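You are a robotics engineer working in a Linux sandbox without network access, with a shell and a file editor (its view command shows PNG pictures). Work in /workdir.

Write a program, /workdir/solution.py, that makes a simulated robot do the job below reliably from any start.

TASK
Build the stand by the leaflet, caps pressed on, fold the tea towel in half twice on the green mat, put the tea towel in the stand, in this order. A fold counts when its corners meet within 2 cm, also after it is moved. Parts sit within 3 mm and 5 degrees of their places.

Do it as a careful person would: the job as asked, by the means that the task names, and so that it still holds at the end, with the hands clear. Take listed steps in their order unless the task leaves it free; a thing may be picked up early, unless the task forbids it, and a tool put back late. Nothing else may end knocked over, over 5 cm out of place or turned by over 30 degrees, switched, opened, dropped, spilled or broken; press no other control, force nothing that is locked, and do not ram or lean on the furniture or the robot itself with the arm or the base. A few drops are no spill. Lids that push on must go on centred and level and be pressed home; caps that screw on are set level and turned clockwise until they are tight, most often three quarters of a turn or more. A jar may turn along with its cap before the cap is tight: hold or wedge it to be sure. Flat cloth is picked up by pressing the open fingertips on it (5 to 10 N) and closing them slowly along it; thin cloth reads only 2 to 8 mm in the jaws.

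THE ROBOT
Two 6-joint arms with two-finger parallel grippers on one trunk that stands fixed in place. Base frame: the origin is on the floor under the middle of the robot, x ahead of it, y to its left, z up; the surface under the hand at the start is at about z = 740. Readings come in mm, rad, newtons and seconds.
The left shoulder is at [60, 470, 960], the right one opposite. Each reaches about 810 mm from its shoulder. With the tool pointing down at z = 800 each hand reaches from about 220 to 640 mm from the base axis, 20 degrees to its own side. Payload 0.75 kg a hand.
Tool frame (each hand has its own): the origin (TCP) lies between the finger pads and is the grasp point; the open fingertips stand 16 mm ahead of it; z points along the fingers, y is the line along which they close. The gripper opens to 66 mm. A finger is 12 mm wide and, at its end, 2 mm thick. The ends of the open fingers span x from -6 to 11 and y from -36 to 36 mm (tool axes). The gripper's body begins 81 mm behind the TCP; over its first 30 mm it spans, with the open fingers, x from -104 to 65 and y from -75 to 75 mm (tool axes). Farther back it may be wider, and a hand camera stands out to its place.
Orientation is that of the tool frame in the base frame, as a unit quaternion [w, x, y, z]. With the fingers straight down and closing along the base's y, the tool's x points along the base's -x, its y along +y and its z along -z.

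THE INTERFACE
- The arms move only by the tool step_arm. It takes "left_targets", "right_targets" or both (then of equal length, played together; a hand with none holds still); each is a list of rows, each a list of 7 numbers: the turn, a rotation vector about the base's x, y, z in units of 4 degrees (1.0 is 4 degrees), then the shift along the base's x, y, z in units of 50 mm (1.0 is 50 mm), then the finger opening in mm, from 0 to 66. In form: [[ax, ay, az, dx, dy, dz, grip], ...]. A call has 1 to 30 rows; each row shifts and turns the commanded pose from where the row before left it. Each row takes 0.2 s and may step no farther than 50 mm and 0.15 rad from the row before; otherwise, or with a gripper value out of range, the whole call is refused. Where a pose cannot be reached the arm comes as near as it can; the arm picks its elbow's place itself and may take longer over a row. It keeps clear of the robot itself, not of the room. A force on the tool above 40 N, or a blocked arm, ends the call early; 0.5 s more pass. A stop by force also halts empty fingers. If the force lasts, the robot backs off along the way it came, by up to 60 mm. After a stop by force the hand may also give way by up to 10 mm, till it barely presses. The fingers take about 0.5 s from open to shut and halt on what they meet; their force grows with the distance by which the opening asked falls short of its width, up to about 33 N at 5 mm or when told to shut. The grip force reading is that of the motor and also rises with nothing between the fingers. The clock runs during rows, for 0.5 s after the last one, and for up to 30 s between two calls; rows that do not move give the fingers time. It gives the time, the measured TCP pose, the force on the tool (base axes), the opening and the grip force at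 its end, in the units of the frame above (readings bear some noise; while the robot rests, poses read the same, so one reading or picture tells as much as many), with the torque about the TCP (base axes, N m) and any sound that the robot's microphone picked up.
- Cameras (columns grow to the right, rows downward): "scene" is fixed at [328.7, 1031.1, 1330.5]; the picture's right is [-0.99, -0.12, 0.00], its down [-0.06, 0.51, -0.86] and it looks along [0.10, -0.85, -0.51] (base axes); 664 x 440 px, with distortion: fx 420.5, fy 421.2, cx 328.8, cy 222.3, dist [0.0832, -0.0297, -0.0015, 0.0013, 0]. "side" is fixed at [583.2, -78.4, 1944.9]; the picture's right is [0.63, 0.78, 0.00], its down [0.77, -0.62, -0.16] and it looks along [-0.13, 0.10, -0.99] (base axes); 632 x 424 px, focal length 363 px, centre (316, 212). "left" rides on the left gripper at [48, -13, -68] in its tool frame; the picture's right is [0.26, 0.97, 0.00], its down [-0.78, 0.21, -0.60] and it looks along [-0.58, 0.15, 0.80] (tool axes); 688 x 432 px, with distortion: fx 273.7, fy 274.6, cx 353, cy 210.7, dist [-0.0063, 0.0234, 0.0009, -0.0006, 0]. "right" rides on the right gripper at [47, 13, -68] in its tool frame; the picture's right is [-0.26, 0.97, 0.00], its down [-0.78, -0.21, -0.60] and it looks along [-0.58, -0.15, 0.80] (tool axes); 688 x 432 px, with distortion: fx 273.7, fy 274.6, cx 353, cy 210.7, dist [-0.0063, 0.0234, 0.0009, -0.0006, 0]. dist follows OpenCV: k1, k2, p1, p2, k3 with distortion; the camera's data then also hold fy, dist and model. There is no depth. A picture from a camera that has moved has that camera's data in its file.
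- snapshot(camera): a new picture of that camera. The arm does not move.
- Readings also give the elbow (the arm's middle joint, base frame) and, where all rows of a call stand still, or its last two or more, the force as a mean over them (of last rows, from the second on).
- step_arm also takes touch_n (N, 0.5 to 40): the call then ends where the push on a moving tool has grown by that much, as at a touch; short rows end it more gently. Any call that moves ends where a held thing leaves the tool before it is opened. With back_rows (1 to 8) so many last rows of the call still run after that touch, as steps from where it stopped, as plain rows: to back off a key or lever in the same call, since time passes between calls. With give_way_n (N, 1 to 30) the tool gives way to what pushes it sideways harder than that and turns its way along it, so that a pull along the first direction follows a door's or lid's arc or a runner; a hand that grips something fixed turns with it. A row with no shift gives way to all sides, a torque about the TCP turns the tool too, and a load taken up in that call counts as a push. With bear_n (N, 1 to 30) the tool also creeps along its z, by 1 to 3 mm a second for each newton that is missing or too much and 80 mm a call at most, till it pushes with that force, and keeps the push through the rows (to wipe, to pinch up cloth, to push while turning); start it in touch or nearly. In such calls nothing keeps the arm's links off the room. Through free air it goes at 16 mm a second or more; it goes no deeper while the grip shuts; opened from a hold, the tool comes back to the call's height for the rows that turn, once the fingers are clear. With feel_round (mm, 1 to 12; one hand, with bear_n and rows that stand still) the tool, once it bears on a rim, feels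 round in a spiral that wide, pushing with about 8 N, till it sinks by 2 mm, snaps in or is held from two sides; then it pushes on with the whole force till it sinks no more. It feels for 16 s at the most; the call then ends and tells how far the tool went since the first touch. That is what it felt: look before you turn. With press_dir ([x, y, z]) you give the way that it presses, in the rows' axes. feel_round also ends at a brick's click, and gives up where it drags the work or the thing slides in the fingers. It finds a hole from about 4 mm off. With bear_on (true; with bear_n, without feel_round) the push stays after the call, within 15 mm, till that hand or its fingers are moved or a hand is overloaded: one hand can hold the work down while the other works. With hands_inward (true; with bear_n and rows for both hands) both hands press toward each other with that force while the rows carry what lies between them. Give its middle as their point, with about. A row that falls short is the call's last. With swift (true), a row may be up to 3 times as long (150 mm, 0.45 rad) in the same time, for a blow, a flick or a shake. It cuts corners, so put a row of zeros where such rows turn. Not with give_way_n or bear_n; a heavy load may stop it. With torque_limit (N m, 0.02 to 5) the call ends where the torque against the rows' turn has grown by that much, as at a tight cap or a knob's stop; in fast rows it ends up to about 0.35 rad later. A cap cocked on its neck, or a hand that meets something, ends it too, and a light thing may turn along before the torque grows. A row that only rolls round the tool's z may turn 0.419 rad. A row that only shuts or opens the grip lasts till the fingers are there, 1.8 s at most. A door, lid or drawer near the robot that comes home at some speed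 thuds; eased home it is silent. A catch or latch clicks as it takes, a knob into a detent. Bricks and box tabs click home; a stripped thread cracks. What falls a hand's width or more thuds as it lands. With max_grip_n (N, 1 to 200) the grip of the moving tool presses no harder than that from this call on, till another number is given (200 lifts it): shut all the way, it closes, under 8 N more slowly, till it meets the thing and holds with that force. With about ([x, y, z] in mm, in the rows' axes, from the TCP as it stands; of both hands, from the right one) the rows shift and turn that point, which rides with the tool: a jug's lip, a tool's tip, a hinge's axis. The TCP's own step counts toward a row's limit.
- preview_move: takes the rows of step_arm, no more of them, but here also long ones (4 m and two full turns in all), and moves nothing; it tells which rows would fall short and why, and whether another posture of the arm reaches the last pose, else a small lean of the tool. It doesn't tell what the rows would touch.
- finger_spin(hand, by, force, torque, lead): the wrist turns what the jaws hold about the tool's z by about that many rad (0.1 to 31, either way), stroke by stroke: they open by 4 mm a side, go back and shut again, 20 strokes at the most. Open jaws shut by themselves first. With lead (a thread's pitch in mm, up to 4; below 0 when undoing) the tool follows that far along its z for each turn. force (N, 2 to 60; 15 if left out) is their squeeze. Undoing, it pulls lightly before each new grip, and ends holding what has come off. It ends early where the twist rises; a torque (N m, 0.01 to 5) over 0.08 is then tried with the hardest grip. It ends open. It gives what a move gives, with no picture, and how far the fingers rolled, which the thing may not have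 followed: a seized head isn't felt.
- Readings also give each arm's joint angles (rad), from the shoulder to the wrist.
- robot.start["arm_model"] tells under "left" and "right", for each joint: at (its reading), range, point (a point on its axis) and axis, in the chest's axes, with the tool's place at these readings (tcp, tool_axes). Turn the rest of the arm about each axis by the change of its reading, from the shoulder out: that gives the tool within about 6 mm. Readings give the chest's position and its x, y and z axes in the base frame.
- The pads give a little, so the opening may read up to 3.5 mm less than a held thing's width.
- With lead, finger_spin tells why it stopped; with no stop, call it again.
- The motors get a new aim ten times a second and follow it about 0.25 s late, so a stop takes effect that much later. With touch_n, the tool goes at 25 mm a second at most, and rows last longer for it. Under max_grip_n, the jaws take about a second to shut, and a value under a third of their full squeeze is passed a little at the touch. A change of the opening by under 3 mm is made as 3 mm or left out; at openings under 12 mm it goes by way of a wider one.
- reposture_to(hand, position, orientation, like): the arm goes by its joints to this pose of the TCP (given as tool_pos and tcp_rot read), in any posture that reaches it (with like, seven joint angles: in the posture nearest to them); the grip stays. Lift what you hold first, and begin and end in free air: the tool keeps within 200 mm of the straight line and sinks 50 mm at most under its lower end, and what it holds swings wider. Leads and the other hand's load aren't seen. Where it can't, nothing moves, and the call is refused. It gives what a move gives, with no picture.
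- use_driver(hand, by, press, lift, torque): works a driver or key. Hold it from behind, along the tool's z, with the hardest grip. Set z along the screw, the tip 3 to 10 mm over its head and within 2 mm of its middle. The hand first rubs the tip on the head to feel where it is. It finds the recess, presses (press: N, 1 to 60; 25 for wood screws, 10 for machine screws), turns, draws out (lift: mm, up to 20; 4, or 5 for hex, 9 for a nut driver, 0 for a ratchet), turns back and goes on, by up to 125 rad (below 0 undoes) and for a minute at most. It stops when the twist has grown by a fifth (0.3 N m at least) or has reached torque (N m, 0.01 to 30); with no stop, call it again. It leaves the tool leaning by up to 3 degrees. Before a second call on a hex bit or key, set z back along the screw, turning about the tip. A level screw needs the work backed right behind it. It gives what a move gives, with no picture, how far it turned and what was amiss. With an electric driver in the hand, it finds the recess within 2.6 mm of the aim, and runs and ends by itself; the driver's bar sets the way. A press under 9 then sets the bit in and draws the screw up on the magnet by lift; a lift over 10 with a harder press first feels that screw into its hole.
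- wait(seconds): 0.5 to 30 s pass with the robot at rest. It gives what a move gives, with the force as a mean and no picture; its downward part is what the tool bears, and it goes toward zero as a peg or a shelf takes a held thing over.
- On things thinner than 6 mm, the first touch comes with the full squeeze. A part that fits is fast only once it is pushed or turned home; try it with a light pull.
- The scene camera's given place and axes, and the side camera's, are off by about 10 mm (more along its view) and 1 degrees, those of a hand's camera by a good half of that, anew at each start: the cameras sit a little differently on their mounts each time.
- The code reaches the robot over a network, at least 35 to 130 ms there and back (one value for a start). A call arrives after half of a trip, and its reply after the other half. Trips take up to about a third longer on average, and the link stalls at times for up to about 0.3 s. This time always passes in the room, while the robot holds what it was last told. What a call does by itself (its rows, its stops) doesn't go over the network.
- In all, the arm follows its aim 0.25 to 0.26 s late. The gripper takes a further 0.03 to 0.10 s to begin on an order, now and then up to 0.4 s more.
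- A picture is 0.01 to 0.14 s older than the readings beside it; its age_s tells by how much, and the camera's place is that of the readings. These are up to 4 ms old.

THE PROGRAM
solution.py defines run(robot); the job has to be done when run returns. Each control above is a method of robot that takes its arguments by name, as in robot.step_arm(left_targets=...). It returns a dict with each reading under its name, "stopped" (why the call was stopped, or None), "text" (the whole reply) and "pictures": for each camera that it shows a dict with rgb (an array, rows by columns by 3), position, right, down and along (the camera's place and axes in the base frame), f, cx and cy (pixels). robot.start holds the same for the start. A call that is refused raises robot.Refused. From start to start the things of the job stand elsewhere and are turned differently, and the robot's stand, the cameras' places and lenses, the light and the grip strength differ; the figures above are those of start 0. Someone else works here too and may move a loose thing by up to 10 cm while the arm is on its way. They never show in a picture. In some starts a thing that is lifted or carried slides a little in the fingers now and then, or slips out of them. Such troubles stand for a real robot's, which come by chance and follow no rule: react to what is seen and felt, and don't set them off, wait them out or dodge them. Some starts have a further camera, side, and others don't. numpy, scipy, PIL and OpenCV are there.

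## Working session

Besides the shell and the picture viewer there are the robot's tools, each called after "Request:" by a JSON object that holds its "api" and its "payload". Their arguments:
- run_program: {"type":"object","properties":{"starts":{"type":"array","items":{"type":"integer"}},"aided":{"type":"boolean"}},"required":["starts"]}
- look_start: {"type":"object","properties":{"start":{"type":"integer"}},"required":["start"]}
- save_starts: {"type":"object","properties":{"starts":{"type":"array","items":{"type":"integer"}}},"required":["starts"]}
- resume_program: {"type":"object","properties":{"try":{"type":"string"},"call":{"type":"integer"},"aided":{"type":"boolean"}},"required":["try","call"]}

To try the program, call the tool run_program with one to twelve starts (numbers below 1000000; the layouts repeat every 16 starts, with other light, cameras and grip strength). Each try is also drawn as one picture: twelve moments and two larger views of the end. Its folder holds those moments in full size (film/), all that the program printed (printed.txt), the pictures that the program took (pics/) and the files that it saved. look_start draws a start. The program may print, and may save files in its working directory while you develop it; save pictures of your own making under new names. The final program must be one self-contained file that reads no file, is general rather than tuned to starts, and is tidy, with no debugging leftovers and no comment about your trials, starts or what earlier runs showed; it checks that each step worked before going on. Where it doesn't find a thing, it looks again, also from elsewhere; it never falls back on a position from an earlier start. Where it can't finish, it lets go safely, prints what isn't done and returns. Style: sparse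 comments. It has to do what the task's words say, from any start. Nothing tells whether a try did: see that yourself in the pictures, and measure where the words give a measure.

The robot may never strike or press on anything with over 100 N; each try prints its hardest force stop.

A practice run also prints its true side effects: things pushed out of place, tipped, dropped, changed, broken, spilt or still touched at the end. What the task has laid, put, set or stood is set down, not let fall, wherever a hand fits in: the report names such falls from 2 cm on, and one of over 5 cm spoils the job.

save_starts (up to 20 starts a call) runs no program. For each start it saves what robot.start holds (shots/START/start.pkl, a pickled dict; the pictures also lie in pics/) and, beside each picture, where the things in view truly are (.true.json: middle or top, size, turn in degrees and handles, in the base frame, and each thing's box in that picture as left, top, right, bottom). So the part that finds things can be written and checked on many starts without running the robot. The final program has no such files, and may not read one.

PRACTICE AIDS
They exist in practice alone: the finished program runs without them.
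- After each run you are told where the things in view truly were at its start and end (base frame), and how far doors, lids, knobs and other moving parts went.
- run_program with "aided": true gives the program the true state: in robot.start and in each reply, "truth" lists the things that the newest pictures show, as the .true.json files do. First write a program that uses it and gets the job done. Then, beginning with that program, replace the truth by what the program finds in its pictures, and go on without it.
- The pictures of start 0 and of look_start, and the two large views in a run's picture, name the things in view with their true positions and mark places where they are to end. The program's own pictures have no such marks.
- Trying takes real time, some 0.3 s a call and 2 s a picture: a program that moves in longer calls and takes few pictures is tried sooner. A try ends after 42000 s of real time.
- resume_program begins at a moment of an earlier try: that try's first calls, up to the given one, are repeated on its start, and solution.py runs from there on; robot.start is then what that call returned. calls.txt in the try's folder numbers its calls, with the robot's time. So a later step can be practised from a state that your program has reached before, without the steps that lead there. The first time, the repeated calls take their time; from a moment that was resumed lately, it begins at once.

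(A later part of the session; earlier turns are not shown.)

```bash
cd /workdir && cat src/h_towel.py
```

```text
# ---------------------------------------------------------------- the towel

P = dict(aside=12, ahead=18, roll=15, outside=6, slide=4, taut=7, scoop2=64, hem2=50, reach=275, low=9, across2=8, roll2=0, pin=8,  #dev
         lanes=((0, -100, 10), (-20, -85, 7), (20, -85, 7)), force2=10, twist=12, bite=21, rub={2: 2.0, 4: 3.5}, stop=3, switch=28, ups=(6, 9, 11), aim2=4,  #dev
         stops=((-15, 110, 90, 0), (-25, 20, 90, 0.18), (-15, -55, 85, 0.55), (35, -80, 65, 0.82), (78, -72, 42, 1), (82, -56, 8, 1)))  #dev
PINCH = 48.0
STAND_BOX = [list(itertools.product(np.linspace(-146, 146, 9), (-116, 116), (-12, 0)))]
BUILT_BOX = [list(itertools.product(np.linspace(-146, 146, 9), (-116, 116), (-12, WOOD_TOP)))]
HALF_WIDTH = 68.0


def over(arm, point, heading, pitch=0.0, roll=0.0):
    """The fingertips at point, the hand leaning as far as its reach asks for."""
    point = np.asarray(point, float)
    pose = frame(point, spin(toward(heading) * roll)) @ tip_pose(np.zeros(3), heading, pitch)
    return leaned(arm, pose, point, 0.12)


def tips(arm):
    return apply(arm.pose, TIP * UP)


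class Folder(Builder):
    """Folds the towel and lays it in the stand."""

    def cloth(self, shots):
        box = BUILT_BOX if self.built else STAND_BOX
        return ClothView([shot.without(box, self.stand) for shot in shots], self.mat)

    def look_over_mat(self, places, tag):
        shots = []
        for arm in self.arms:
            shots += [self.look(arm, np.array([x, self.mat[1, 3] + arm.side * 160, CLOTH]), 0, 340, 12, 8, tag) for x in places]
            self.rest(arm)
        return self.cloth(shots)

    def lane(self):
        """The y at which the open towel lies on the mat, clear of the stand."""
        return max(self.mat[1, 3] + np.clip(-self.mat[1, 3], -15, 15), apply(self.stand, STAND_BOX[0])[:, 1].max() + 225)

    def square_towel(self, ahead):
        """Slides the open towel until it lies square, so far ahead of the mat's middle; returns its pose."""
        for attempt in range(3):
            towel, share = self.look_over_mat((310, 460, 600), 'towel').whole(TOWEL)
            home = frame([self.mat[0, 3] + ahead, self.lane(), CLOTH])
            say('TOWEL', towel[:3, 3], float(deg(bearing(towel[:, 0]))), float(share), 'home', home[:3, 3]); peek(self, 'towel')  #dev
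            if share < 0.4:
                raise Trouble('the towel does not lie open')
            spots = {arm: np.array([np.clip((home - towel)[0, 3], -60, 45), arm.side * 145, 0]) for arm in self.arms}
            if attempt == 2 or max(norm(apply(home, spot) - apply(towel, spot)) for spot in spots.values()) < 16:
                return towel
            overlap = 135 - apply(inverse(self.stand) @ towel, [[x, -TOWEL[1], 0] for x in (-TOWEL[0], TOWEL[0])])[:, 1].min()
            self.slide([towel, shifted(towel, max(overlap, 0) * self.stand[:3, 1]), home], spots)

    def pinch_corner(self, arm, towel):
        """Pinches up the far corner on the arm's side; returns the hand's pitch and how far the corner is ahead of it."""
        guess = towel @ frame([TOWEL[0], arm.side * TOWEL[1], 0])
        for distance, reach in ((210, 40), (280, 70)):
            shot = self.look(arm, apply(guess, [-25, -arm.side * 25, 0]), 0, distance, 13, 12, 'corner')
            corner, share = self.cloth([shot]).corner(guess, arm.side, (50, 50), reach)
            say('CORNER', arm.name, corner[:3, 3], float(deg(bearing(corner[:, 0]))), float(share))  #dev
            if share > 0.6:
                break
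        if share < 0.4:
            raise Trouble('a corner of the towel is not where it was')
        heading, inward = bearing(corner[:, 0]), -arm.side * corner[:3, 1]
        end = apply(corner, [-P['ahead'], 0, 0]) + (P['aside'] + PINCH) * inward
        pitch, ahead = least_pitch(arm, end - 8 * corner[:3, 0], heading), (corner[:3, 3] - end) @ towel[:3, 0]
        end -= 10 * pitch * corner[:3, 0]
        start = end - (PINCH / 2 - 1) * inward
        self.travel(arm, tip_pose(start + 70 * UP, heading, pitch), tip_pose(start + 9 * UP, heading, pitch), opening=PINCH)
        self.settle(arm, within=2)
        self.move(arm, tip_pose(start - 6 * UP, heading, pitch), speed=30)
        self.move_together({arm: [tip_pose(end - 6 * UP, heading, pitch)]}, speed=12, pressing=True, grips={arm: 0})
        self.jaws(arm, 0, 2)
        say('PINCH', arm.name, float(deg(pitch)), arm.opening, arm.force, (arm.pose - arm.goal)[:3, 3])  #dev
        self.move(arm, tip_pose(end + 14 * UP, heading, pitch), speed=60)
        if arm.opening < 1:
            raise Trouble(f'the {arm.name} hand missed the towel')
        return pitch, ahead

    def far_corners(self, edge, legs, reach, tag):
        """The corners at both ends of a far edge as each hand sees them from where it is, and how well."""
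        found = [self.cloth([self.shoot(arm, tag)]).corner(edge @ frame([0, arm.side * TOWEL[1], 0]), arm.side, legs, reach, 6)
                 for arm in self.arms]
        corners, shares = np.array([corner[:3, 3] for corner, _ in found]), np.array([share for _, share in found])
        c = peek(self, tag); say('FAR', tag, corners[:, :2].ravel(), shares, *([] if c is None else ['lower', (corners - c[[0, 1]])[:, :2].ravel(), 'top', (corners - c[[3, 2]])[:, :2].ravel()]))  #dev
        return corners, shares

    def fold_lengthwise(self):
        """Lifts the towel by its far corners, lays half of it toward the robot and the other half back over it."""
        towel = self.square_towel(-42)
        holds = {arm: self.pinch_corner(arm, towel) for arm in self.arms}
        span, length = norm((self.left.goal - self.right.goal)[:2, 3]), 2 * TOWEL[0] - P['ahead']
        edge = frame([self.mat[0, 3] - 12, self.lane() - 10, CLOTH])

        def both(*stops):
            """Each stop: where the held edge is, from where it is to end, its height and the added pitch and roll."""
            return {arm: [over(arm, apply(edge, [x - ahead, arm.side * span / 2, height]), bearing(edge[:, 0]),
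                               min(pitch + rad(lean), rad(38)), arm.side * rad(roll)) for x, height, lean, roll in stops]
                    for arm, (pitch, ahead) in holds.items()}

        lift = both((95, length, 35, 0))
        self.move_together({arm: [shifted(arm.goal, [-40, 0, 120])] + lift[arm] for arm in self.arms}, speed=120)
        for _ in range(8):
            span += 8
            self.move_together(both((95, length, 35, 0)))
            reached = (tips(self.left) - tips(self.right))[1]
            if span - reached > 4:
                break
        span = reached
        say('span', span, self.left.opening, self.right.opening); peek(self, 'hang')  #dev
        self.move_together(both((75, length - 70, 30, 0), (-20, 145, 15, 0), (-104, 140, 5, 0)), speed=80)
        edge = shifted(edge, [-8, 10, 0])
        stops = (-80, 80, 25, 0), (-35, 44, 35, 0)
        for look in range(4):
            self.move_together(both(*stops), speed=80)
            expected = apply(edge, [[0, TOWEL[1], 0], [0, -TOWEL[1], 0]])
            corners, shares = self.far_corners(edge, (16, 30), 16 if look and shares.min() > 0.45 else 40, 'edge')
            corners = np.where(shares[:, None] > 0.45, corners, expected + 6 * edge[:3, 0])
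            edge = frame(corners.mean(0), rz(bearing(corners[0] - corners[1]) - np.pi / 2))
            if look and shares.min() > 0.45:
                break
            stops = (-10, 28, 28, 0),
        self.strip = edge @ frame([-HALF_WIDTH, 0, 0])
        edge = edge @ frame([-3, 9, 0], rz(rad(-1.2)))
        self.move_together(both((0, 24, 5, P['roll']), (1, 8, 0, P['roll'] / 2)), speed=60)
        self.move_together(both((1, -2, 0, 0)), speed=30)
        span += 64
        self.move_together(both((1, -2, 0, 0)), speed=20, pressing=True, grips=dict.fromkeys(self.arms, PINCH))
        say('released', edge[:2, 3], float(deg(bearing(edge[:, 0]))), *[(arm.pose - arm.goal)[:3, 3] for arm in self.arms])  #dev
        self.move_together({arm: [raised(arm.pose, 15), leaned(arm, raised(arm.goal, 130))] for arm in self.arms}, speed=80)
        peek(self, 'laid1')  #dev
        for arm in self.arms: self.look(arm, apply(edge, [-10, arm.side * 185, 0]), -0.3 * arm.side, 140, 14, 8, 'near1')  #dev
        self.free_hands()

    def slide(self, stops, spots):
        """Presses the fingertips on spots of the towel, {arm: spot}, and takes it, taut, through three level poses."""
        start, between, end = stops

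        def poses(height, stretch, *places):
            return {arm: [over(arm, apply(place, spot + [0, arm.side * stretch, height]), 0) for place in places]
                    for arm, spot in spots.items()}

        for arm in spots:
            self.travel(arm, *poses(45, 0, start)[arm], *poses(14, 0, start)[arm], opening=0)
        self.move_together(poses(2, 0, start), speed=30)
        self.move_together(poses(2, P['taut'], start, *[blend(between, end, share) for share in np.linspace(0, 1, 5)]),
                           speed=50, push=dict.fromkeys(spots, -P['slide'] * UP))
        say('   slide', *[tips(arm) - apply(end, spot) for arm, spot in spots.items()], float(norm(tips(self.left) - tips(self.right))))  #dev
        for arm in spots:
            arm.goal = arm.pose
        self.move_together({arm: [raised(arm.pose, 15), leaned(arm, raised(arm.pose, 70))] for arm in spots}, speed=80)
        for arm in spots:
            self.rest(arm)

    def measure_end(self, arm, guess, half=HALF_WIDTH):
        """The end of the folded towel near guess, with x pointing out of it, and half its width."""
        for _ in range(2):
            spot = apply(guess, [-15, 0, 0])
            view = self.cloth([self.look(arm, spot, arm.natural_heading(spot), 280, 14, 12, 'end')])
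            found = [view.corner(guess @ frame([0, side * half, 0]), side, (45, 45), 45, 18) for side in (1, -1)]
            (first, second), share = (corner[:3, 3] for corner, _ in found), min(share for _, share in found)
            say('END', arm.name, first, second, float(norm(first - second)), float(deg(bearing(first - second))) - 90, float(share)); peek(self, 'end')  #dev
            if share > 0.5 and abs(norm(first - second) / 2 - half) < 12:
                return frame((first + second) / 2, rz(bearing(first - second) - np.pi / 2)), norm(first - second) / 2
            guess = frame((first + second) / 2, guess[:3, :3])
        raise Trouble('an end of the towel is not where it was')

    def scoop(self, arm, edge):
        """Gathers both layers at an edge, whose x points into the cloth.

        One finger pins them while the other pushes them up into a ridge; the jaws shut on that just off the mat.
        """
        opening, half_shut = P['scoop2'], P['switch']
        inward, pin = edge[:3, 0], apply(edge, [opening - P['outside'], 0, 0])
        heading = handy(arm, pin, bearing(edge[:, 1]))
        pitch, push = max(least_pitch(arm, spot, heading) for spot in (pin, edge[:3, 3])), {arm: -P['force2'] * UP}
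        poses = [frame(pin, spin(np.cross(inward, UP) * rad(3.2 - 2.4 * width / opening))) @ tip_pose(-width / 2 * inward, heading, pitch)
                 for width in np.linspace(opening, half_shut, 14)]
        self.travel(arm, raised(poses[0], 50), raised(poses[0], 14), opening=opening)
        self.settle(arm, within=2)
        self.move(arm, poses[0], speed=30)
        self.move_together({arm: poses[:1] * 3}, speed=0, push=push)
        say('PRESSED', tips(arm) - apply(arm.goal, TIP * UP), 'tilt', float(deg(arm.pose[2, 1]) * np.sign(arm.pose[:3, 1] @ inward)))  #dev
        self.move_together({arm: poses[1:]}, speed=0, grips={arm: half_shut}, push=push)
        for height in P['ups']:
            # The ridge's top can wedge at the upper end of the pads.
            self.move_together({arm: [tip_pose(pin - 9 * inward + height * UP, heading, pitch)] * 4}, speed=0, grips={arm: 18})
            self.move_together({arm: [shifted(arm.goal, step * inward) for step in np.linspace(1.5, 9, 6)]}, speed=0, grips={arm: 0})
            width = self.jaws(arm, 0, 2)
            say('SCOOP', float(height), np.r_[arm.opening, arm.force, tips(arm) - apply(arm.goal, TIP * UP)]); peek(self, 'scooped')  #dev
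            if width < 6:
                break
        self.move(arm, raised(arm.goal, 10), speed=60)
        if arm.opening < 1:
            raise Trouble(f'the {arm.name} hand missed the towel')

    def fold_across(self):
        """The right hand lays the right end on the left one, which the left hand watches."""
        arm, hem = self.right, P['hem2']
        near, half = self.measure_end(arm, self.strip @ frame([0, -TOWEL[1], 0], rz(-np.pi / 2)))
        near = near @ HALF_TURN
        self.scoop(arm, near @ frame([0, -P['across2'], 0]))
        far = near @ frame([P['reach'], 0, 0])

        def path(*stops):
            """Each stop: where the held end is from the far one, its height and the hand's roll."""
            return [over(arm, apply(far, [x - hem, -P['aim2'], height]), bearing(far[:, 0]) - np.pi / 2, 0, rad(roll))
                    for x, height, roll in stops]

        self.move(arm, *path((-225, 60, 0), (-265, 110, 0), (-235, 120, 0), (-180, 140, 0), (-130, 120, 10)), speed=80)
        far, half = self.measure_end(self.left, far)
        self.even_out(far @ frame([0, -half, 0], rz(-np.pi / 2)), 2)
        far, half = self.measure_end(self.left, far)
        say('FAR', apply(inverse(near), far[:3, 3]), float(deg(bearing(far[:, 0]) - bearing(near[:, 0]))), arm.opening)  #dev
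        watch(self, self.left, apply(far, [-25, -10, 15]), bearing(-far[:, 0]) + 0.2, 250, 45)  #dev
        roll, low = P['roll2'], P['low']
        self.move(arm, *path((-60, 80, 0), (-25, 45, roll), (-6, 24, roll), (0, 14, roll)), speed=60)
        self.settle(arm, within=2, tries=3)
        peek(self, 'low')  #dev
        self.move(arm, *path((0, low, roll)), speed=30)
        rise = OPEN / 2 * abs(arm.goal[2, 1])
        self.move_together({arm: [raised(arm.goal, rise)]}, speed=4, grips={arm: OPEN})
        self.jaws(arm, OPEN, 2)
        peek(self, 'opened')  #dev
        self.move(arm, shifted(arm.pose, -15 * arm.pose[:3, 2]), leaned(arm, shifted(arm.goal, -70 * arm.goal[:3, 2])), speed=60)
        peek(self, 'left')  #dev
        self.folded = far @ frame([-FOLDED[1], 0, 0], rz(-np.pi / 2))
        self.smooth(far)
        self.even_out(far @ frame([0, -half, 0], rz(-np.pi / 2)), 4)
        watch(self, self.left, apply(self.folded, [10, 75, 15]), -np.pi / 2 + 0.2, 250, 45); peek(self, 'jogged'); self.watcher = None  #dev
        self.rest(self.left)

    def smooth(self, far):
        """The right hand holds the fold down while the left one strokes the hem flat."""
        heading = bearing(far[:, 0])
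        self.watcher = None  #dev
        pin = over(self.right, apply(far, [-171, 0, 1.7]), heading - np.pi / 2, 0, rad(25))
        self.right.grip = 8
        self.move(self.right, raised(pin, 70), raised(pin, 25))
        self.move(self.right, raised(pin, 4), speed=30)
        self.move_together({self.right: [raised(pin, 4)] * 3}, speed=0, push={self.right: -P['pin'] * UP})
        for y, start, height in P['lanes']:
            poses = [tip_pose(apply(far, [x, y, z]), heading + np.pi, rad(35))
                     for x, z in ((-20, 60), (start, 55), (start, height + 4), (start + 15, height), (-8, height), (-8, 55))]
            self.move(self.left, *poses[:3])
            self.settle(self.left, within=2, tries=3)
            self.move(self.left, *poses[3:5], speed=40)
            say('STROKE', tips(self.left) - apply(self.left.goal, TIP * UP), tips(self.right) - apply(self.right.goal, TIP * UP))  #dev
            self.move(self.left, poses[5])
            peek(self, 'combed')  #dev
        self.move(self.left, shifted(self.left.goal, [0, 80, 60]))
        self.move(self.right, raised(self.right.pose, 15), raised(pin, 70), speed=60)
        watch(self, self.left, apply(far, [-25, -10, 15]), bearing(-far[:, 0]) + 0.2, 250, 45); peek(self, 'done'); self.watcher = None  #dev
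        self.rest(self.right)

    def even_out(self, corner, layers):
        """Brings the top layer up to the end of those under it, at the far corner of the left end."""
        arm, axes = self.left, corner[:3, :3]
        for attempt in range(4):
            view = self.cloth([self.look(arm, apply(corner, [-15, -10, 0]), 0, 230, 16, 4, 'open')])
            corner, share = view.corner(frame(corner[:3, 3], axes), 1, (50, 30), 40)
            end, short = view.shortfall(frame(apply(corner, [-16, 0, 0]), axes))
            say('OPEN', layers, corner[:2, 3], float(share), 'short', float(short)); peek(self, f'jog{layers}')  #dev
            if share < 0.35 or short > 40:
                raise Trouble('the layers of the towel do not lie on each other')
            if short < 6 or attempt == 3:
                break
            self.jog(arm, end, short, P['rub'][layers])

    def jog(self, arm, end, travel, thickness):
        """One finger stands on the mat as a stop beyond the end, along its y, and the other rubs the top layer toward it."""
        stop, heading, push = apply(end, [0, P['stop'], -1]), bearing(end[:, 0]), {arm: -8 * UP}
        widths = np.linspace(travel + 19, 16, 9)
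        for pitch in rad(np.arange(0, 36, 2.5)):
            poses = [frame(stop, spin(-end[:3, 0] * thickness / (width + 2))) @ tip_pose(-width / 2 * end[:3, 1], heading, pitch)
                     for width in widths]
            if arm.margin(poses[0]) > 0.08:
                break
        self.travel(arm, raised(poses[0], 50), raised(poses[0], 18), opening=widths[0])
        self.settle(arm, within=1.5)
        self.move(arm, poses[0], speed=30)
        self.move_together({arm: poses[:1] * 3}, speed=0, push=push)
        self.move_together({arm: poses[1:] + poses[-1:]}, speed=0, grips={arm: widths[-1]}, push=push)
        say('JOG', tips(arm) - apply(arm.goal, TIP * UP), float(deg(pitch)), arm.opening); self.shoot(arm, 'jog')  #dev
        self.move_together({arm: [raised(arm.pose, 15), raised(arm.pose, 60)]}, speed=40, grips={arm: 40})

    def find_folded(self):
        """Brings the folded towel's pose up to date: x points to its open side and y to its open end."""
        shots = [self.look(self.right, self.folded[:3, 3] + [x, 0, 0], 0.3, 340, 12, 8, 'folded') for x in (-70, 70)]
        pose, share = self.cloth(shots).whole(FOLDED)
        say('FOLDED', pose[:3, 3], float(deg(bearing(pose[:, 0]))), float(share), 'moved', (inverse(self.folded) @ pose)[:2, 3])  #dev
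        if share < 0.4:
            raise Trouble('the folded towel was not found')
        self.folded = pose if pose[:3, 0] @ self.folded[:3, 0] > 0 else pose @ HALF_TURN

    def steer(self, arm, end):
        """Presses the open fingertips on the folded towel and takes it to another level pose."""
        start, spot = self.folded, [-20, -35, 4]
        turn = wrap(bearing(end[:, 0]) - bearing(start[:, 0]))
        heading = arm.natural_heading(apply(start, spot)) - 0.2
        stops = [(apply(blend(start, end, share), spot), heading + 1.12 * share * turn) for share in np.linspace(0, 1, 5)]
        pitch = max(rad(10), *(least_pitch(arm, *stop) for stop in stops))
        poses, push = [tip_pose(*stop, pitch) for stop in stops], {arm: -P['twist'] * UP}
        self.travel(arm, raised(poses[0], 70), raised(poses[0], 16), opening=OPEN)
        self.move(arm, poses[0], speed=30)
        self.move_together({arm: poses[:1] * 2}, speed=0, push=push)
        self.folded = end
        self.move_together({arm: poses[1:]}, speed=60, push=push)
        for _ in range(2):
            short = at_height((poses[-1] - arm.pose)[:3, 3], 0)
            say('   steer', short)  #dev
            if 3 < norm(short) < 25:
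                self.move_together({arm: [shifted(arm.goal, 0.8 * short)]}, speed=30, push=push)
        arm.goal = arm.pose
        self.move(arm, raised(arm.pose, 15), leaned(arm, raised(arm.pose, 120)), speed=80)

    def take_closed_corner(self, arm):
        """Sweeps the corner where both folds meet together from its two sides."""
        corner = self.folded @ frame([*-FOLDED, 0]) @ HALF_TURN
        shot = self.look(arm, apply(corner, [-25, -25, 0]), bearing(corner[:, 0]) + 0.8, 230, 13, 12, 'closed')
        corner, share = self.cloth([shot]).corner(corner, 1, (90, 70), 40, 18)
        say('CLOSED', corner[:3, 3], float(deg(bearing(-corner[:, 0]))), float(share), 'moved', apply(inverse(self.folded), corner[:3, 3])[:2] + FOLDED)  #dev
        if share < 0.35:
            raise Trouble('the closed corner of the towel is not where it was')
        corner = corner @ frame(axes=rz(np.pi / 4))
        pose, push = tip_pose(apply(corner, [-P['bite'], 0, 0]), bearing(corner[:, 0])), {arm: -8 * UP}
        self.travel(arm, raised(pose, 50), raised(pose, 18), opening=OPEN)
        self.settle(arm, within=1.5)
        self.move(arm, raised(pose, 2), speed=30)
        self.move_together({arm: [pose] * 3}, speed=0, push=push)
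        self.move_together({arm: [pose] * 27}, speed=0, grips={arm: 0}, push=push)
        self.jaws(arm, 0, 2)
        say('SCOOP3', np.r_[arm.opening, arm.force, tips(arm) - apply(arm.goal, TIP * UP)]); peek(self, 'stow')  #dev
        self.move(arm, raised(pose, 15), speed=60)
        if arm.opening < 1:
            raise Trouble(f'the {arm.name} hand missed the towel')
        self.move(arm, shifted(pose, 11 * corner[:3, 0] + 80 * UP), speed=60)

    def stow(self):
        """Draws the towel by its closed corner over the left wall and round into the far right corner of the stand."""
        self.measure_stand()
        arm, ahead = self.right, bearing(self.stand[:, 0])
        way = np.pi / 2 + 0.7 * max(ahead, 0)
        self.find_folded()
        self.steer(arm, frame(at_height(apply(self.stand, [-5, DOWEL_Y, 0]) + 190 * toward(way), CLOTH), rz(way - rad(55))))
        peek(self, 'steered')  #dev
        self.take_closed_corner(arm)
        first = heading_of(arm.goal)
        turn = wrap(ahead - np.pi / 4 - first)
        watch(self, self.left, apply(self.stand, [-10, 130, 20]), -1.2, 400, 45)  #dev
        self.move(arm, *[tip_pose(apply(self.stand, stop), first + share * turn, rad(5)) for *stop, share in P['stops']], speed=60)
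        peek(self, 'stow')  #dev
        self.move_together({arm: [raised(arm.goal, 1)] * 8}, speed=0, grips={arm: 50})
        self.move(arm, raised(arm.goal, 110), speed=80)
        peek(self, 'stowed'); self.watcher = None; self.rest(self.left)  #dev

    def tidy(self):
        """Slides the towel in the stand until its open side is clear of the wall."""
        arm, place = self.right, self.stand @ frame([4, -10, 1], ACROSS)
        for attempt in range(3):
            shots = [self.look(arm, self.stand[:3, 3], bearing(self.stand[:, 0]) + turn, 330, 16, 8, 'stowed') for turn in (1.3, -0.2)]
            self.folded, share = find_towel_in(self.stand, shots)
            corners = apply(inverse(self.stand) @ self.folded, [[FOLDED[0], side * FOLDED[1], 0] for side in (-1, 1)])
            say('INSIDE', (inverse(self.stand) @ self.folded)[:2, 3], float(deg(bearing((inverse(self.stand) @ self.folded)[:, 0]))), float(share), corners[:, :2].ravel()); peek(self, 'tidy')  #dev
            if share < 0.3:
                raise Trouble('the towel does not lie in the stand')
            if (np.abs(corners[:, :2]) < [112, 69 + 8 * attempt]).all():
                self.rest(arm)
                return
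            self.steer(arm, place)
        raise Trouble('the towel does not lie clear of the walls')
```

```bash
cd /workdir && cat src/e_find.py
```

```text
# ---------------------------------------------------------------- the parts and how they are found

SLAT_WIDTH, SLAT_HEIGHT, HOLE, HOLE_INSET = 18.0, 11.0, 4.85, 10.0
BASE, TRAY = TABLE + 12.0, TABLE + 9.0
DOWEL_X, DOWEL_Y, DOWEL, RED_TOP, WOOD_TOP = 130.0, 100.0, 3.95, 55.0, 67.0
CAP_HEIGHT, SIGN_TOP, SLATS_TOP = 19.0, 53.0, 44.0
MAT, TOWEL, STRIP, FOLDED = np.array([[170.0, 240.0], [140.0, 200.0], [70.0, 200.0], [70.0, 100.0]])
HALF_TURN = frame(axes=rz(np.pi))


class Bar:
    """A kind of slat. Its frame lies in the middle of its underside, with x along it."""

    def __init__(self, name, colour, length, sign=()):
        self.name, self.colour, self.length = name, colour, length
        self.span = length - 2 * HOLE_INSET
        self.block = np.array([[-length / 2, -SLAT_WIDTH / 2, 0], [length / 2, SLAT_WIDTH / 2, SLAT_HEIGHT]])
        self.holes = np.array([[side * self.span / 2, 0, SLAT_HEIGHT] for side in (-1, 1)])
        self.shape = Shape([self.block, *sign], rings=[(*hole, HOLE) for hole in self.holes])


LONG, SHORT = Bar('long slat', WOOD, 280.0), Bar('short slat', TEAL, 220.0)
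BOARD = Bar('price board', DARK, 220.0, [[[-80, -3.8, SLAT_HEIGHT], [80, 3.8, SIGN_TOP]]])


def discs(*profile):
    return np.concatenate([ring(0, 0, z, radius, np.arange(28) * np.pi / 14)[0] for z, radius in profile])


# The cap's frame lies in its middle, with z toward its head; the stub's lies in the top of a red dowel.
CAP = [discs((-9.5, 11), (4, 11)), discs((4, 11), (6.5, 12), (8.5, 11.3), (9.5, 9.3))]
STUB = [discs((SLATS_TOP - RED_TOP, DOWEL), (-1, DOWEL), (0, DOWEL - 0.8))]


def stand_shape(screens=()):
    """The stand's frame lies in the middle of the base's top, with x toward the wooden dowels."""
    rods = [(x, y, 0, WOOD_TOP if x > 0 else RED_TOP, DOWEL) for x in (-DOWEL_X, DOWEL_X) for y in (-DOWEL_Y, DOWEL_Y)]
    return Shape([[[-143, -113, -12], [143, 113, 0]]], rods, screens=screens)


def share_of(colour, points, shots):
    """Which share of the points has that colour, going by the pictures that see them."""
    seen = np.array([shot.colour_at(points) for shot in shots])
    return (seen == colour).sum(0).sum(-1) / np.maximum((seen > 0).sum(0).sum(-1), 1)


def best_rectangle(chart, merits, half_x, half_y, band, step):
    """The level pose (height zero) of the rectangle with the most merit just inside it and the least just outside.

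    Also gives the share of its outline that the merits bear out.
    """
    reach = int((np.hypot(half_x, half_y) + band) / chart.cell)
    x, y = np.meshgrid(*[np.arange(-reach, reach + 1) * chart.cell] * 2)
    peaks = []
    for turn in rad(np.arange(-90, 90, step)):
        c, s = np.cos(turn), np.sin(turn)
        out = np.maximum(np.abs(c * x + s * y) - half_x, np.abs(c * y - s * x) - half_y)
        mask = (-np.clip(2 * out / chart.cell, -1, 1) * (np.abs(out) < band)).astype(np.float32)
        merit = cv2.filter2D(merits.astype(np.float32), -1, mask, borderType=cv2.BORDER_CONSTANT) / np.abs(mask).sum()
        peaks.append((merit.max(), turn, chart.place(np.unravel_index(merit.argmax(), merit.shape)[::-1])))
    share, turn, spot = max(peaks, key=lambda peak: peak[0])
    return frame(at_height(spot, 0), rz(turn)), share


def find_holes(shot, chart, z):
    """Dark spots in wood or teal: (colour, place)."""
    holes, turns = [], np.arange(8) * np.pi / 4
    green = lookup(shot.smooth[..., 1] * shot.clear, chart.pixels(shot, z))
    around = np.sort([np.roll(green, (6.8 / chart.cell * toward(turn)[:2]).round().astype(int), (1, 0))
                      for turn in turns], axis=0)
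    depth = cv2.GaussianBlur(green, (0, 0), 2.2 / chart.cell) / (around[1:4].mean(0) + 1)
    lowest = (depth == cv2.erode(depth, np.ones((11, 11)))) & (depth < 0.9) & (around[0] > 0)
    for spot in chart.place(np.argwhere(lowest)[:, ::-1]):
        rim = shot.colour_at(ring(*spot, z, 7.0, turns)[0])
        if shot.colour_at([[*spot, z]])[0] not in (UNSEEN, RED):
            holes += [(colour, at_height(spot, z)) for colour in (WOOD, TEAL) if (rim == colour).sum() >= 5]
    return holes


def slat_guesses(shot, bar, holes):
    """Poses in which the bar might lie, going by two of the holes, or by one and the edges that run from it."""
    eye, line = shot.camera[:3, 3], np.linspace(12, bar.span - 40, 30)[:, None]
    for first, second in itertools.combinations(holes, 2):
        scale = bar.span / norm(second - first)
        middle = eye + scale * ((first + second) / 2 - eye) - SLAT_HEIGHT * UP
        if -8 < middle[2] - TABLE < 35 and share_of(bar.colour, first + line * unit(second - first), [shot]) > 0.6:
            yield frame(middle, rz(bearing(second - first)))
    axes = np.array([rz(turn) for turn in rad(np.arange(0, 360, 0.5))])
    for spot in holes:
        lanes = [spot + line * axes[:, None, :, 0] + side * axes[:, None, :, 1] for side in (-13, -5, 5, 13)]
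        shades = [lookup(shot.smooth * shot.clear[..., None], shot.project(lane)) for lane in lanes]
        seen = np.min(shades, axis=(0, 3)) > 0
        steps = [np.minimum(norm(a - b, axis=2) / (norm(a + b, axis=2) + 1), 0.08) for a, b in (shades[:2], shades[2:])]
        filled = np.minimum(share_of(bar.colour, lanes[1], [shot]), share_of(bar.colour, lanes[2], [shot]))
        best = (filled + (seen * sum(steps)).sum(1) / (seen.sum(1) + 3)).argmax()
        for level in (TABLE, TRAY) if filled[best] > 0.7 else ():
            hole = eye + (spot - eye) * (level + SLAT_HEIGHT - eye[2]) / (spot[2] - eye[2])
            yield frame(hole + bar.span / 2 * axes[best, :, 0] - SLAT_HEIGHT * UP, axes[best])


def find_slats(shots, low, high):
    """The slats that lie flat in a region: (bar, pose, merit), best first. One end may be covered."""
    chart, found = Chart(low, high, 1.0), []
    every = {shot: find_holes(shot, chart, TRAY + 7) for shot in shots}
    marks = {shot: shot.project([spot for _, spot in holes]) for shot, holes in every.items() if holes}
    for shot, holes in every.items():
        for bar in (LONG, SHORT):
            spine, spread = np.linspace(*bar.holes, 30), np.array([2, 2, 2, 0.1, 0.5, 1])
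            for guess in slat_guesses(shot, bar, [spot for colour, spot in holes if colour == bar.colour]):
                pose, support = fit(bar.shape, guess, [shot], spread)
                if support > 0.5 and len(shots) > 1:
                    pose, support = fit(bar.shape, pose, shots, spread)
                colours = np.array([other.colour_at(apply(pose, spine)) for other in shots])
                if support > 0.5 and (colours == bar.colour).any(0).sum() > 10:
                    matched = sum(any(norm(pixels - other.project(hole), axis=1).min() < 4 for other, pixels in marks.items())
                                  for hole in apply(pose, bar.holes))
                    found.append((bar, pose, support * np.sqrt(np.mean(colours.any(0))) * (0.6 + 0.2 * matched)))
    slats = []
    for bar, pose, merit in sorted(found, key=lambda slat: -slat[2]):
        if not any(lies_along(bar, pose, other, 14 if merit > 0.7 else 24) for _, other, _ in slats):
            slats.append((bar, pose, merit))
    return slats


def lies_along(bar, pose, other, within):
    ends = apply(inverse(other) @ pose, bar.holes)
    return abs(ends[:, 1].mean()) < within and abs(ends[:, 0].mean()) < bar.span / 2 and np.ptp(ends[:, 1]) < 50


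def find_board(shot, near):
    """The price board standing within reach of a pose, and its merit. Its lettering faces its own y."""
    grey = shot.smooth.max(2)
    dark = (grey < 0.42 * np.percentile(grey[shot.clear > 0], 90)) & (shot.colours == DARK)
    merits = (2.0 * cv2.morphologyEx(dark.astype(np.uint8), cv2.MORPH_CLOSE, np.ones((9, 9))) - 1) * shot.clear
    chart = Chart(near[:2, 3] - 250, near[:2, 3] + 250, 2.0)
    level = raised(best_rectangle(chart, lookup(merits, chart.pixels(shot, near[2, 3] + 15)), 108, 14, 14, 1.0)[0], near[2, 3])
    options = []
    for across in range(-15, 16, 3):
        pose = search(BOARD.shape, level @ frame([0, across, 0]), [shot], np.array([6, 1.5, 0, 0, 0, 1.5]), 1500)
        options.append(fit(BOARD.shape, pose, [shot], np.array([2, 2, 2, 0.1, 0.3, 1])))
    pose, support = max(options, key=lambda option: (merits * shot.cover(BOARD.shape.corners, option[0])).sum())
    side = np.sign(apply(inverse(pose), shot.camera[:3, 3])[1])
    face = apply(pose, [[x, 3.8 * side, z] for x in range(-70, 70, 2) for z in range(22, 44, 2)])
    shades = lookup(grey, shot.project(face))
    lettered = np.mean(shades > 1.6 * np.percentile(shades, 25)) > 0.06
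    say('   board', pose[:3, 3], support, float(np.mean(shades > 1.6 * np.percentile(shades, 25))))  #dev
    filled = merits[shot.cover(BOARD.shape.corners, pose) > 0].mean()
    return pose if lettered == (side > 0) else pose @ HALF_TURN, support * (filled > 0.6)


def squared(held):
    """The pose in the hand that the pads give a bar: midway between them and parallel to them."""
    along, across = unit(held[:3, 0] * [1, 0, 1]), np.sign(held[1, 1]) * np.array([0, 1, 0])
    return frame(held[:3, 3] * [1, 0, 1], np.c_[along, across, np.cross(along, across)])


def pivoted(held, angle):
    pads = np.array([1.0, 0.0, 11.0])
    return frame(pads, ry(angle)) @ shifted(held, -pads)


def pivot_by_edges(shot, bar, held):
    fits = [fit(Shape([bar.block]), shot.tool @ pivoted(held, rad(angle)), [shot], np.array([0.01, 0.3, 0.01, 0.01, 5, 0.3]))
            for angle in (-6, -3, 0, 3, 6)]
    return turn_of(inverse(shot.tool) @ max(fits, key=lambda option: option[1])[0] @ inverse(held))[1]


def pivot_by_hole(shot, bar, held, near):
    angles = near + rad(np.arange(-3.5, 3.5, 0.04))
    lanes = [[-np.sign(held[0, 0]) * (bar.span / 2 + x), np.sign(held[1, 1]) * y, SLAT_HEIGHT]
             for x in range(-9, 10) for y in (-7, -4, -3, -2, -1, 0, 1)]
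    pixels = shot.project([apply(shot.tool @ pivoted(held, angle), lanes) for angle in angles])
    colours = lookup(shot.smooth * shot.arm.tint, pixels).reshape(len(angles), 19, -1, 3)
    hole = colours[:, 6:13].mean(1)
    rim = np.minimum(np.minimum(colours[:, :4].mean(1), colours[:, 15:].mean(1)), hole[:, :1])
    # A finger, which has no colour, may hide a part of the hole.
    depth = (np.maximum(rim - hole, 0)[..., 1] * (np.ptp(rim, axis=2) > 20)).mean(1) / colours[..., 1].max()
    return angles[depth.argmax()] if depth.max() > 0.04 else np.nan


def pivot_in_hand(before, shot, bar, held):
    """How far a held slat has turned between the pads since the picture before, and by how much that may be off."""
    if bar is BOARD:
        return 0.0, np.inf
    rough = pivot_by_edges(shot, bar, held) - pivot_by_edges(before, bar, held)
    fine = pivot_by_hole(shot, bar, held, rough) - pivot_by_hole(before, bar, held, 0)
    say('      pivot', float(deg(rough)), float(deg(fine)))  #dev
    return (rough, rad(1.8)) if np.isnan(fine) else (fine, rad(0.5))


def find_stand(shots, mat, level, low, high):
    """The rough pose of the stand, built up to level, and whether its red dowels are where that puts them."""
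    chart = Chart(low, high, 3.0)
    colours = chart.colours(shots, BASE + level / 2)
    merits = 1.0 * np.isin(colours, (PALE, TEAL)) - np.isin(colours, (WOOD, GREEN, RED))
    merits = np.where(on_mat(chart, mat, 25), -1, merits)
    pose = raised(best_rectangle(chart, merits, 143, 91 if level else 113, 20, 2.0)[0], BASE)
    shape = stand_shape([[[-139, -109, 0], [139, 109, level]]] if level else ())
    pose = search(shape, pose, shots, np.array([10, 14, 0, 0, 0, 3]), 20000)
    pose, _ = fit(shape, pose, shots, np.array([3, 3, 2, 0.2, 0.2, 1]))
    shafts = [[-DOWEL_X, y, z] for y in (-DOWEL_Y, DOWEL_Y) for z in np.arange(level + 3, RED_TOP, 3)]
    pose = max((pose, pose @ HALF_TURN), key=lambda option: share_of(RED, apply(option, shafts), shots))
    return pose, share_of(RED, apply(pose, shafts), shots)


def solid_red(red, scale):
    """The parts of a red mask, at scale pixels to the mm, that are as broad as a cap; printed lines are not."""
    _, labels, stats, _ = cv2.connectedComponentsWithStats((~red).astype(np.uint8), connectivity=4)
    filled = (red | (stats[labels, cv2.CC_STAT_AREA] < 80 * scale ** 2)).astype(np.uint8)
    size = int(8 * scale) * 2 + 1
    core = cv2.morphologyEx(filled, cv2.MORPH_OPEN, cv2.getStructuringElement(cv2.MORPH_ELLIPSE, (size, size)))
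    return filled & cv2.dilate(core, np.ones((int(scale) * 2 + 1,) * 2))


def find_caps(shots, low, high):
    """Rough places of the red blobs of a cap's size."""
    level, chart, caps = TRAY + 8, Chart(low, high, 1.0), []
    for shot in shots:
        colours = lookup(shot.colours, chart.pixels(shot, level), cv2.INTER_NEAREST)
        _, _, stats, middles = cv2.connectedComponentsWithStats(solid_red(colours == RED, 1.0))
        for area, spot in zip(stats[1:, cv2.CC_STAT_AREA], chart.place(middles[1:])):
            if area < 1400:
                caps.append((norm(spot - shot.camera[:2, 3]), at_height(spot, level)))
    kept = []
    for _, spot in sorted(caps, key=lambda cap: cap[0]):
        if all(norm(spot - other) > 22 for other in kept):
            kept.append(spot)
    return kept


def red_near(shot, centre, reach):
    return (shot.colours == RED) & (shot.cover([discs((-reach, reach), (reach, reach))], frame(centre)) > 0)


def match(solids, pose, shots, blobs, steps):
    """Moves pose along x, y, z and about z until its outlines best cover the blobs; returns it and the overlap."""
    def overlap(pose):
        masks = [shot.cover(solids, pose) & shot.clear for shot in shots]
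        both = sum(cv2.countNonZero(mask & blob) for mask, blob in zip(masks, blobs))
        return both / max(sum(map(cv2.countNonZero, masks + blobs)) - both, 1)

    blobs, best = [blob.astype(np.uint8) for blob in blobs], -1.0
    moves = [move for move in np.r_[np.diag(steps), -np.diag(steps)] if move.any()]
    for share in (1, 0.5, 0.25, 0.1, 0.05):
        for _ in range(12):
            options = [frame(pose[:3, 3] + share * move[:3], rz(rad(share * move[3])) @ pose[:3, :3]) for move in moves]
            score, option = max(((overlap(option), option) for option in [pose] + options), key=lambda pair: pair[0])
            if score <= best:
                break
            best, pose = score, option
    return pose, best


def cap_pose(shots, spot):
    """The pose of the cap at spot, upright, on its side or on its head, and how well it fits."""
    blobs = [solid_red(red_near(shot, spot, 26), shot.lens[0, 0] / norm(spot - shot.camera[:3, 3])) for shot in shots]
    pose, overlap = match(CAP, frame(spot), shots, blobs, [3, 3, 3, 0])
    options = [match(CAP, frame(pose[:3, 3], axes), shots, blobs, [1, 1, 1, turn])
               for axes, turn in [(rx(np.pi), 0)] + [(rz(rad(turn)) @ ry(rad(86)), 15) for turn in range(0, 360, 60)]]
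    other = max(options, key=lambda option: option[1])
    say('   cap', pose[:3, 3], overlap, np.array([option[1] for option in options]))  #dev
    return other if other[1] > overlap + 0.015 else (pose, overlap)


def find_mat(shots):
    chart = Chart((200, -520), (780, 460), 4.0)
    colours = chart.colours(shots, TABLE)
    return raised(best_rectangle(chart, 1.0 * (colours == GREEN) - (colours == WOOD), *MAT, 20, 2.0)[0], CLOTH)


def on_mat(chart, mat, inset):
    return (np.abs(apply(inverse(mat), np.stack([chart.x, chart.y, 0 * chart.x], -1))[..., :2]) < MAT - inset).all(-1)


def find_towel_in(stand, shots):
    """The folded towel on the stand's floor, which is greyer than it, and how well it fits."""
    chart, merits = Chart(stand[:2, 3] - 210, stand[:2, 3] + 210, 2.0), 0
    for shot in shots:
        red, _, blue = np.moveaxis(cv2.GaussianBlur(shot.smooth, (0, 0), 1) * shot.arm.tint, -1, 0)
        cloth = (shot.colours == RED) | (shot.colours == PALE) & (red > 1.115 * blue)
        merits += lookup((2.0 * cloth - 1) * shot.clear, chart.pixels(shot, BASE + 6))
    pose, share = best_rectangle(chart, np.clip(merits, -1, 1), *FOLDED, 20, 2.0)
    return raised(pose if pose[:3, 0] @ stand[:3, 1] > 0 else pose @ HALF_TURN, BASE + 1), share


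class ClothView:
    """Tells cloth from what it lies on in some pictures. Poses of cloth are level."""

    def __init__(self, shots, mat):
        self.shots, self.mat = shots, mat

    def merits(self, chart):
        colours = chart.colours(self.shots, CLOTH)
        cloth = np.isin(colours, (PALE, RED)) | on_mat(chart, self.mat, 6) & np.isin(colours, (WOOD, DARK))
        return np.select([cloth, colours == UNSEEN], [1, 0], -1).astype(np.float32)

    def whole(self, half):
        """The rectangle of cloth with these half sizes, x pointing away from the robot, and how well it fits."""
        chart = Chart((150, -480), (780, 460), 3.0)
        pose, share = best_rectangle(chart, self.merits(chart), *half, 24, 2.0)
        return raised(pose, CLOTH), share

    def corner(self, guess, side, legs, reach, turns=12):
        """The corner near guess, where the edge that x points out of meets the one on the given side, and how clear it is.

        legs are the lengths of the two edges to go by.
        """
        size = max(legs) + 1.5 * reach + 10
        chart, peaks = Chart(guess[:2, 3] - size, guess[:2, 3] + size, 1.0), []
        merits = self.merits(chart)
        x, y = np.meshgrid(*[np.arange(-leg - reach - 6, reach + 7) for leg in legs[::-1]], indexing='ij')
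        spots, near = np.stack([x + 0.5, side * (y + 0.5), 0 * x], -1), np.maximum(np.abs(x), np.abs(y)) <= reach
        for turn in rad(np.arange(-turns, turns + 1, 1.5)):
            pose = guess @ frame(axes=rz(turn))
            seen = lookup(merits, chart.cells(apply(pose, spots - [0.5, side * 0.5, 0])), cv2.INTER_NEAREST)
            shares = []
            for axis, leg in enumerate(legs):
                steps = np.mean([(np.roll(seen, k, axis) > 0) & (np.roll(seen, -1 - k, axis) < 0) for k in range(5)], axis=0)
                total = np.cumsum(steps, 1 - axis)
                shares.append((total - np.roll(total, leg, 1 - axis)) / leg)
            merit = np.sqrt(np.maximum(shares[0] * shares[1], 0)) * near
            peaks.append((merit.max(), pose @ frame(spots.reshape(-1, 3)[merit.argmax()])))
        share, pose = max(peaks, key=lambda peak: peak[0])
        return pose, share

    def shortfall(self, guess):
        """The pile's end on the line along the y of guess, and how far its top layer, told by the red band, stops short of it."""
        along = np.arange(-95.0, 30)
        spots = apply(guess, np.stack(np.broadcast_arrays(np.arange(-5.0, 6)[:, None], along, 3.0), -1))
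        colours = self.shots[0].colour_at(spots)
        cloth = np.flatnonzero(np.isin(colours, (PALE, RED, WOOD)).mean(0) > 0.5)
        band = np.flatnonzero(np.convolve((colours == RED).mean(0), np.ones(8), 'valid') > 6.8)
        if not len(cloth) or not len(band):
            return guess, np.inf
        end = along[cloth[np.argmax(np.r_[np.diff(cloth), 99] > 8)]]
        return guess @ frame([0, end, 0]), end - along[band[0]] - BAND
```

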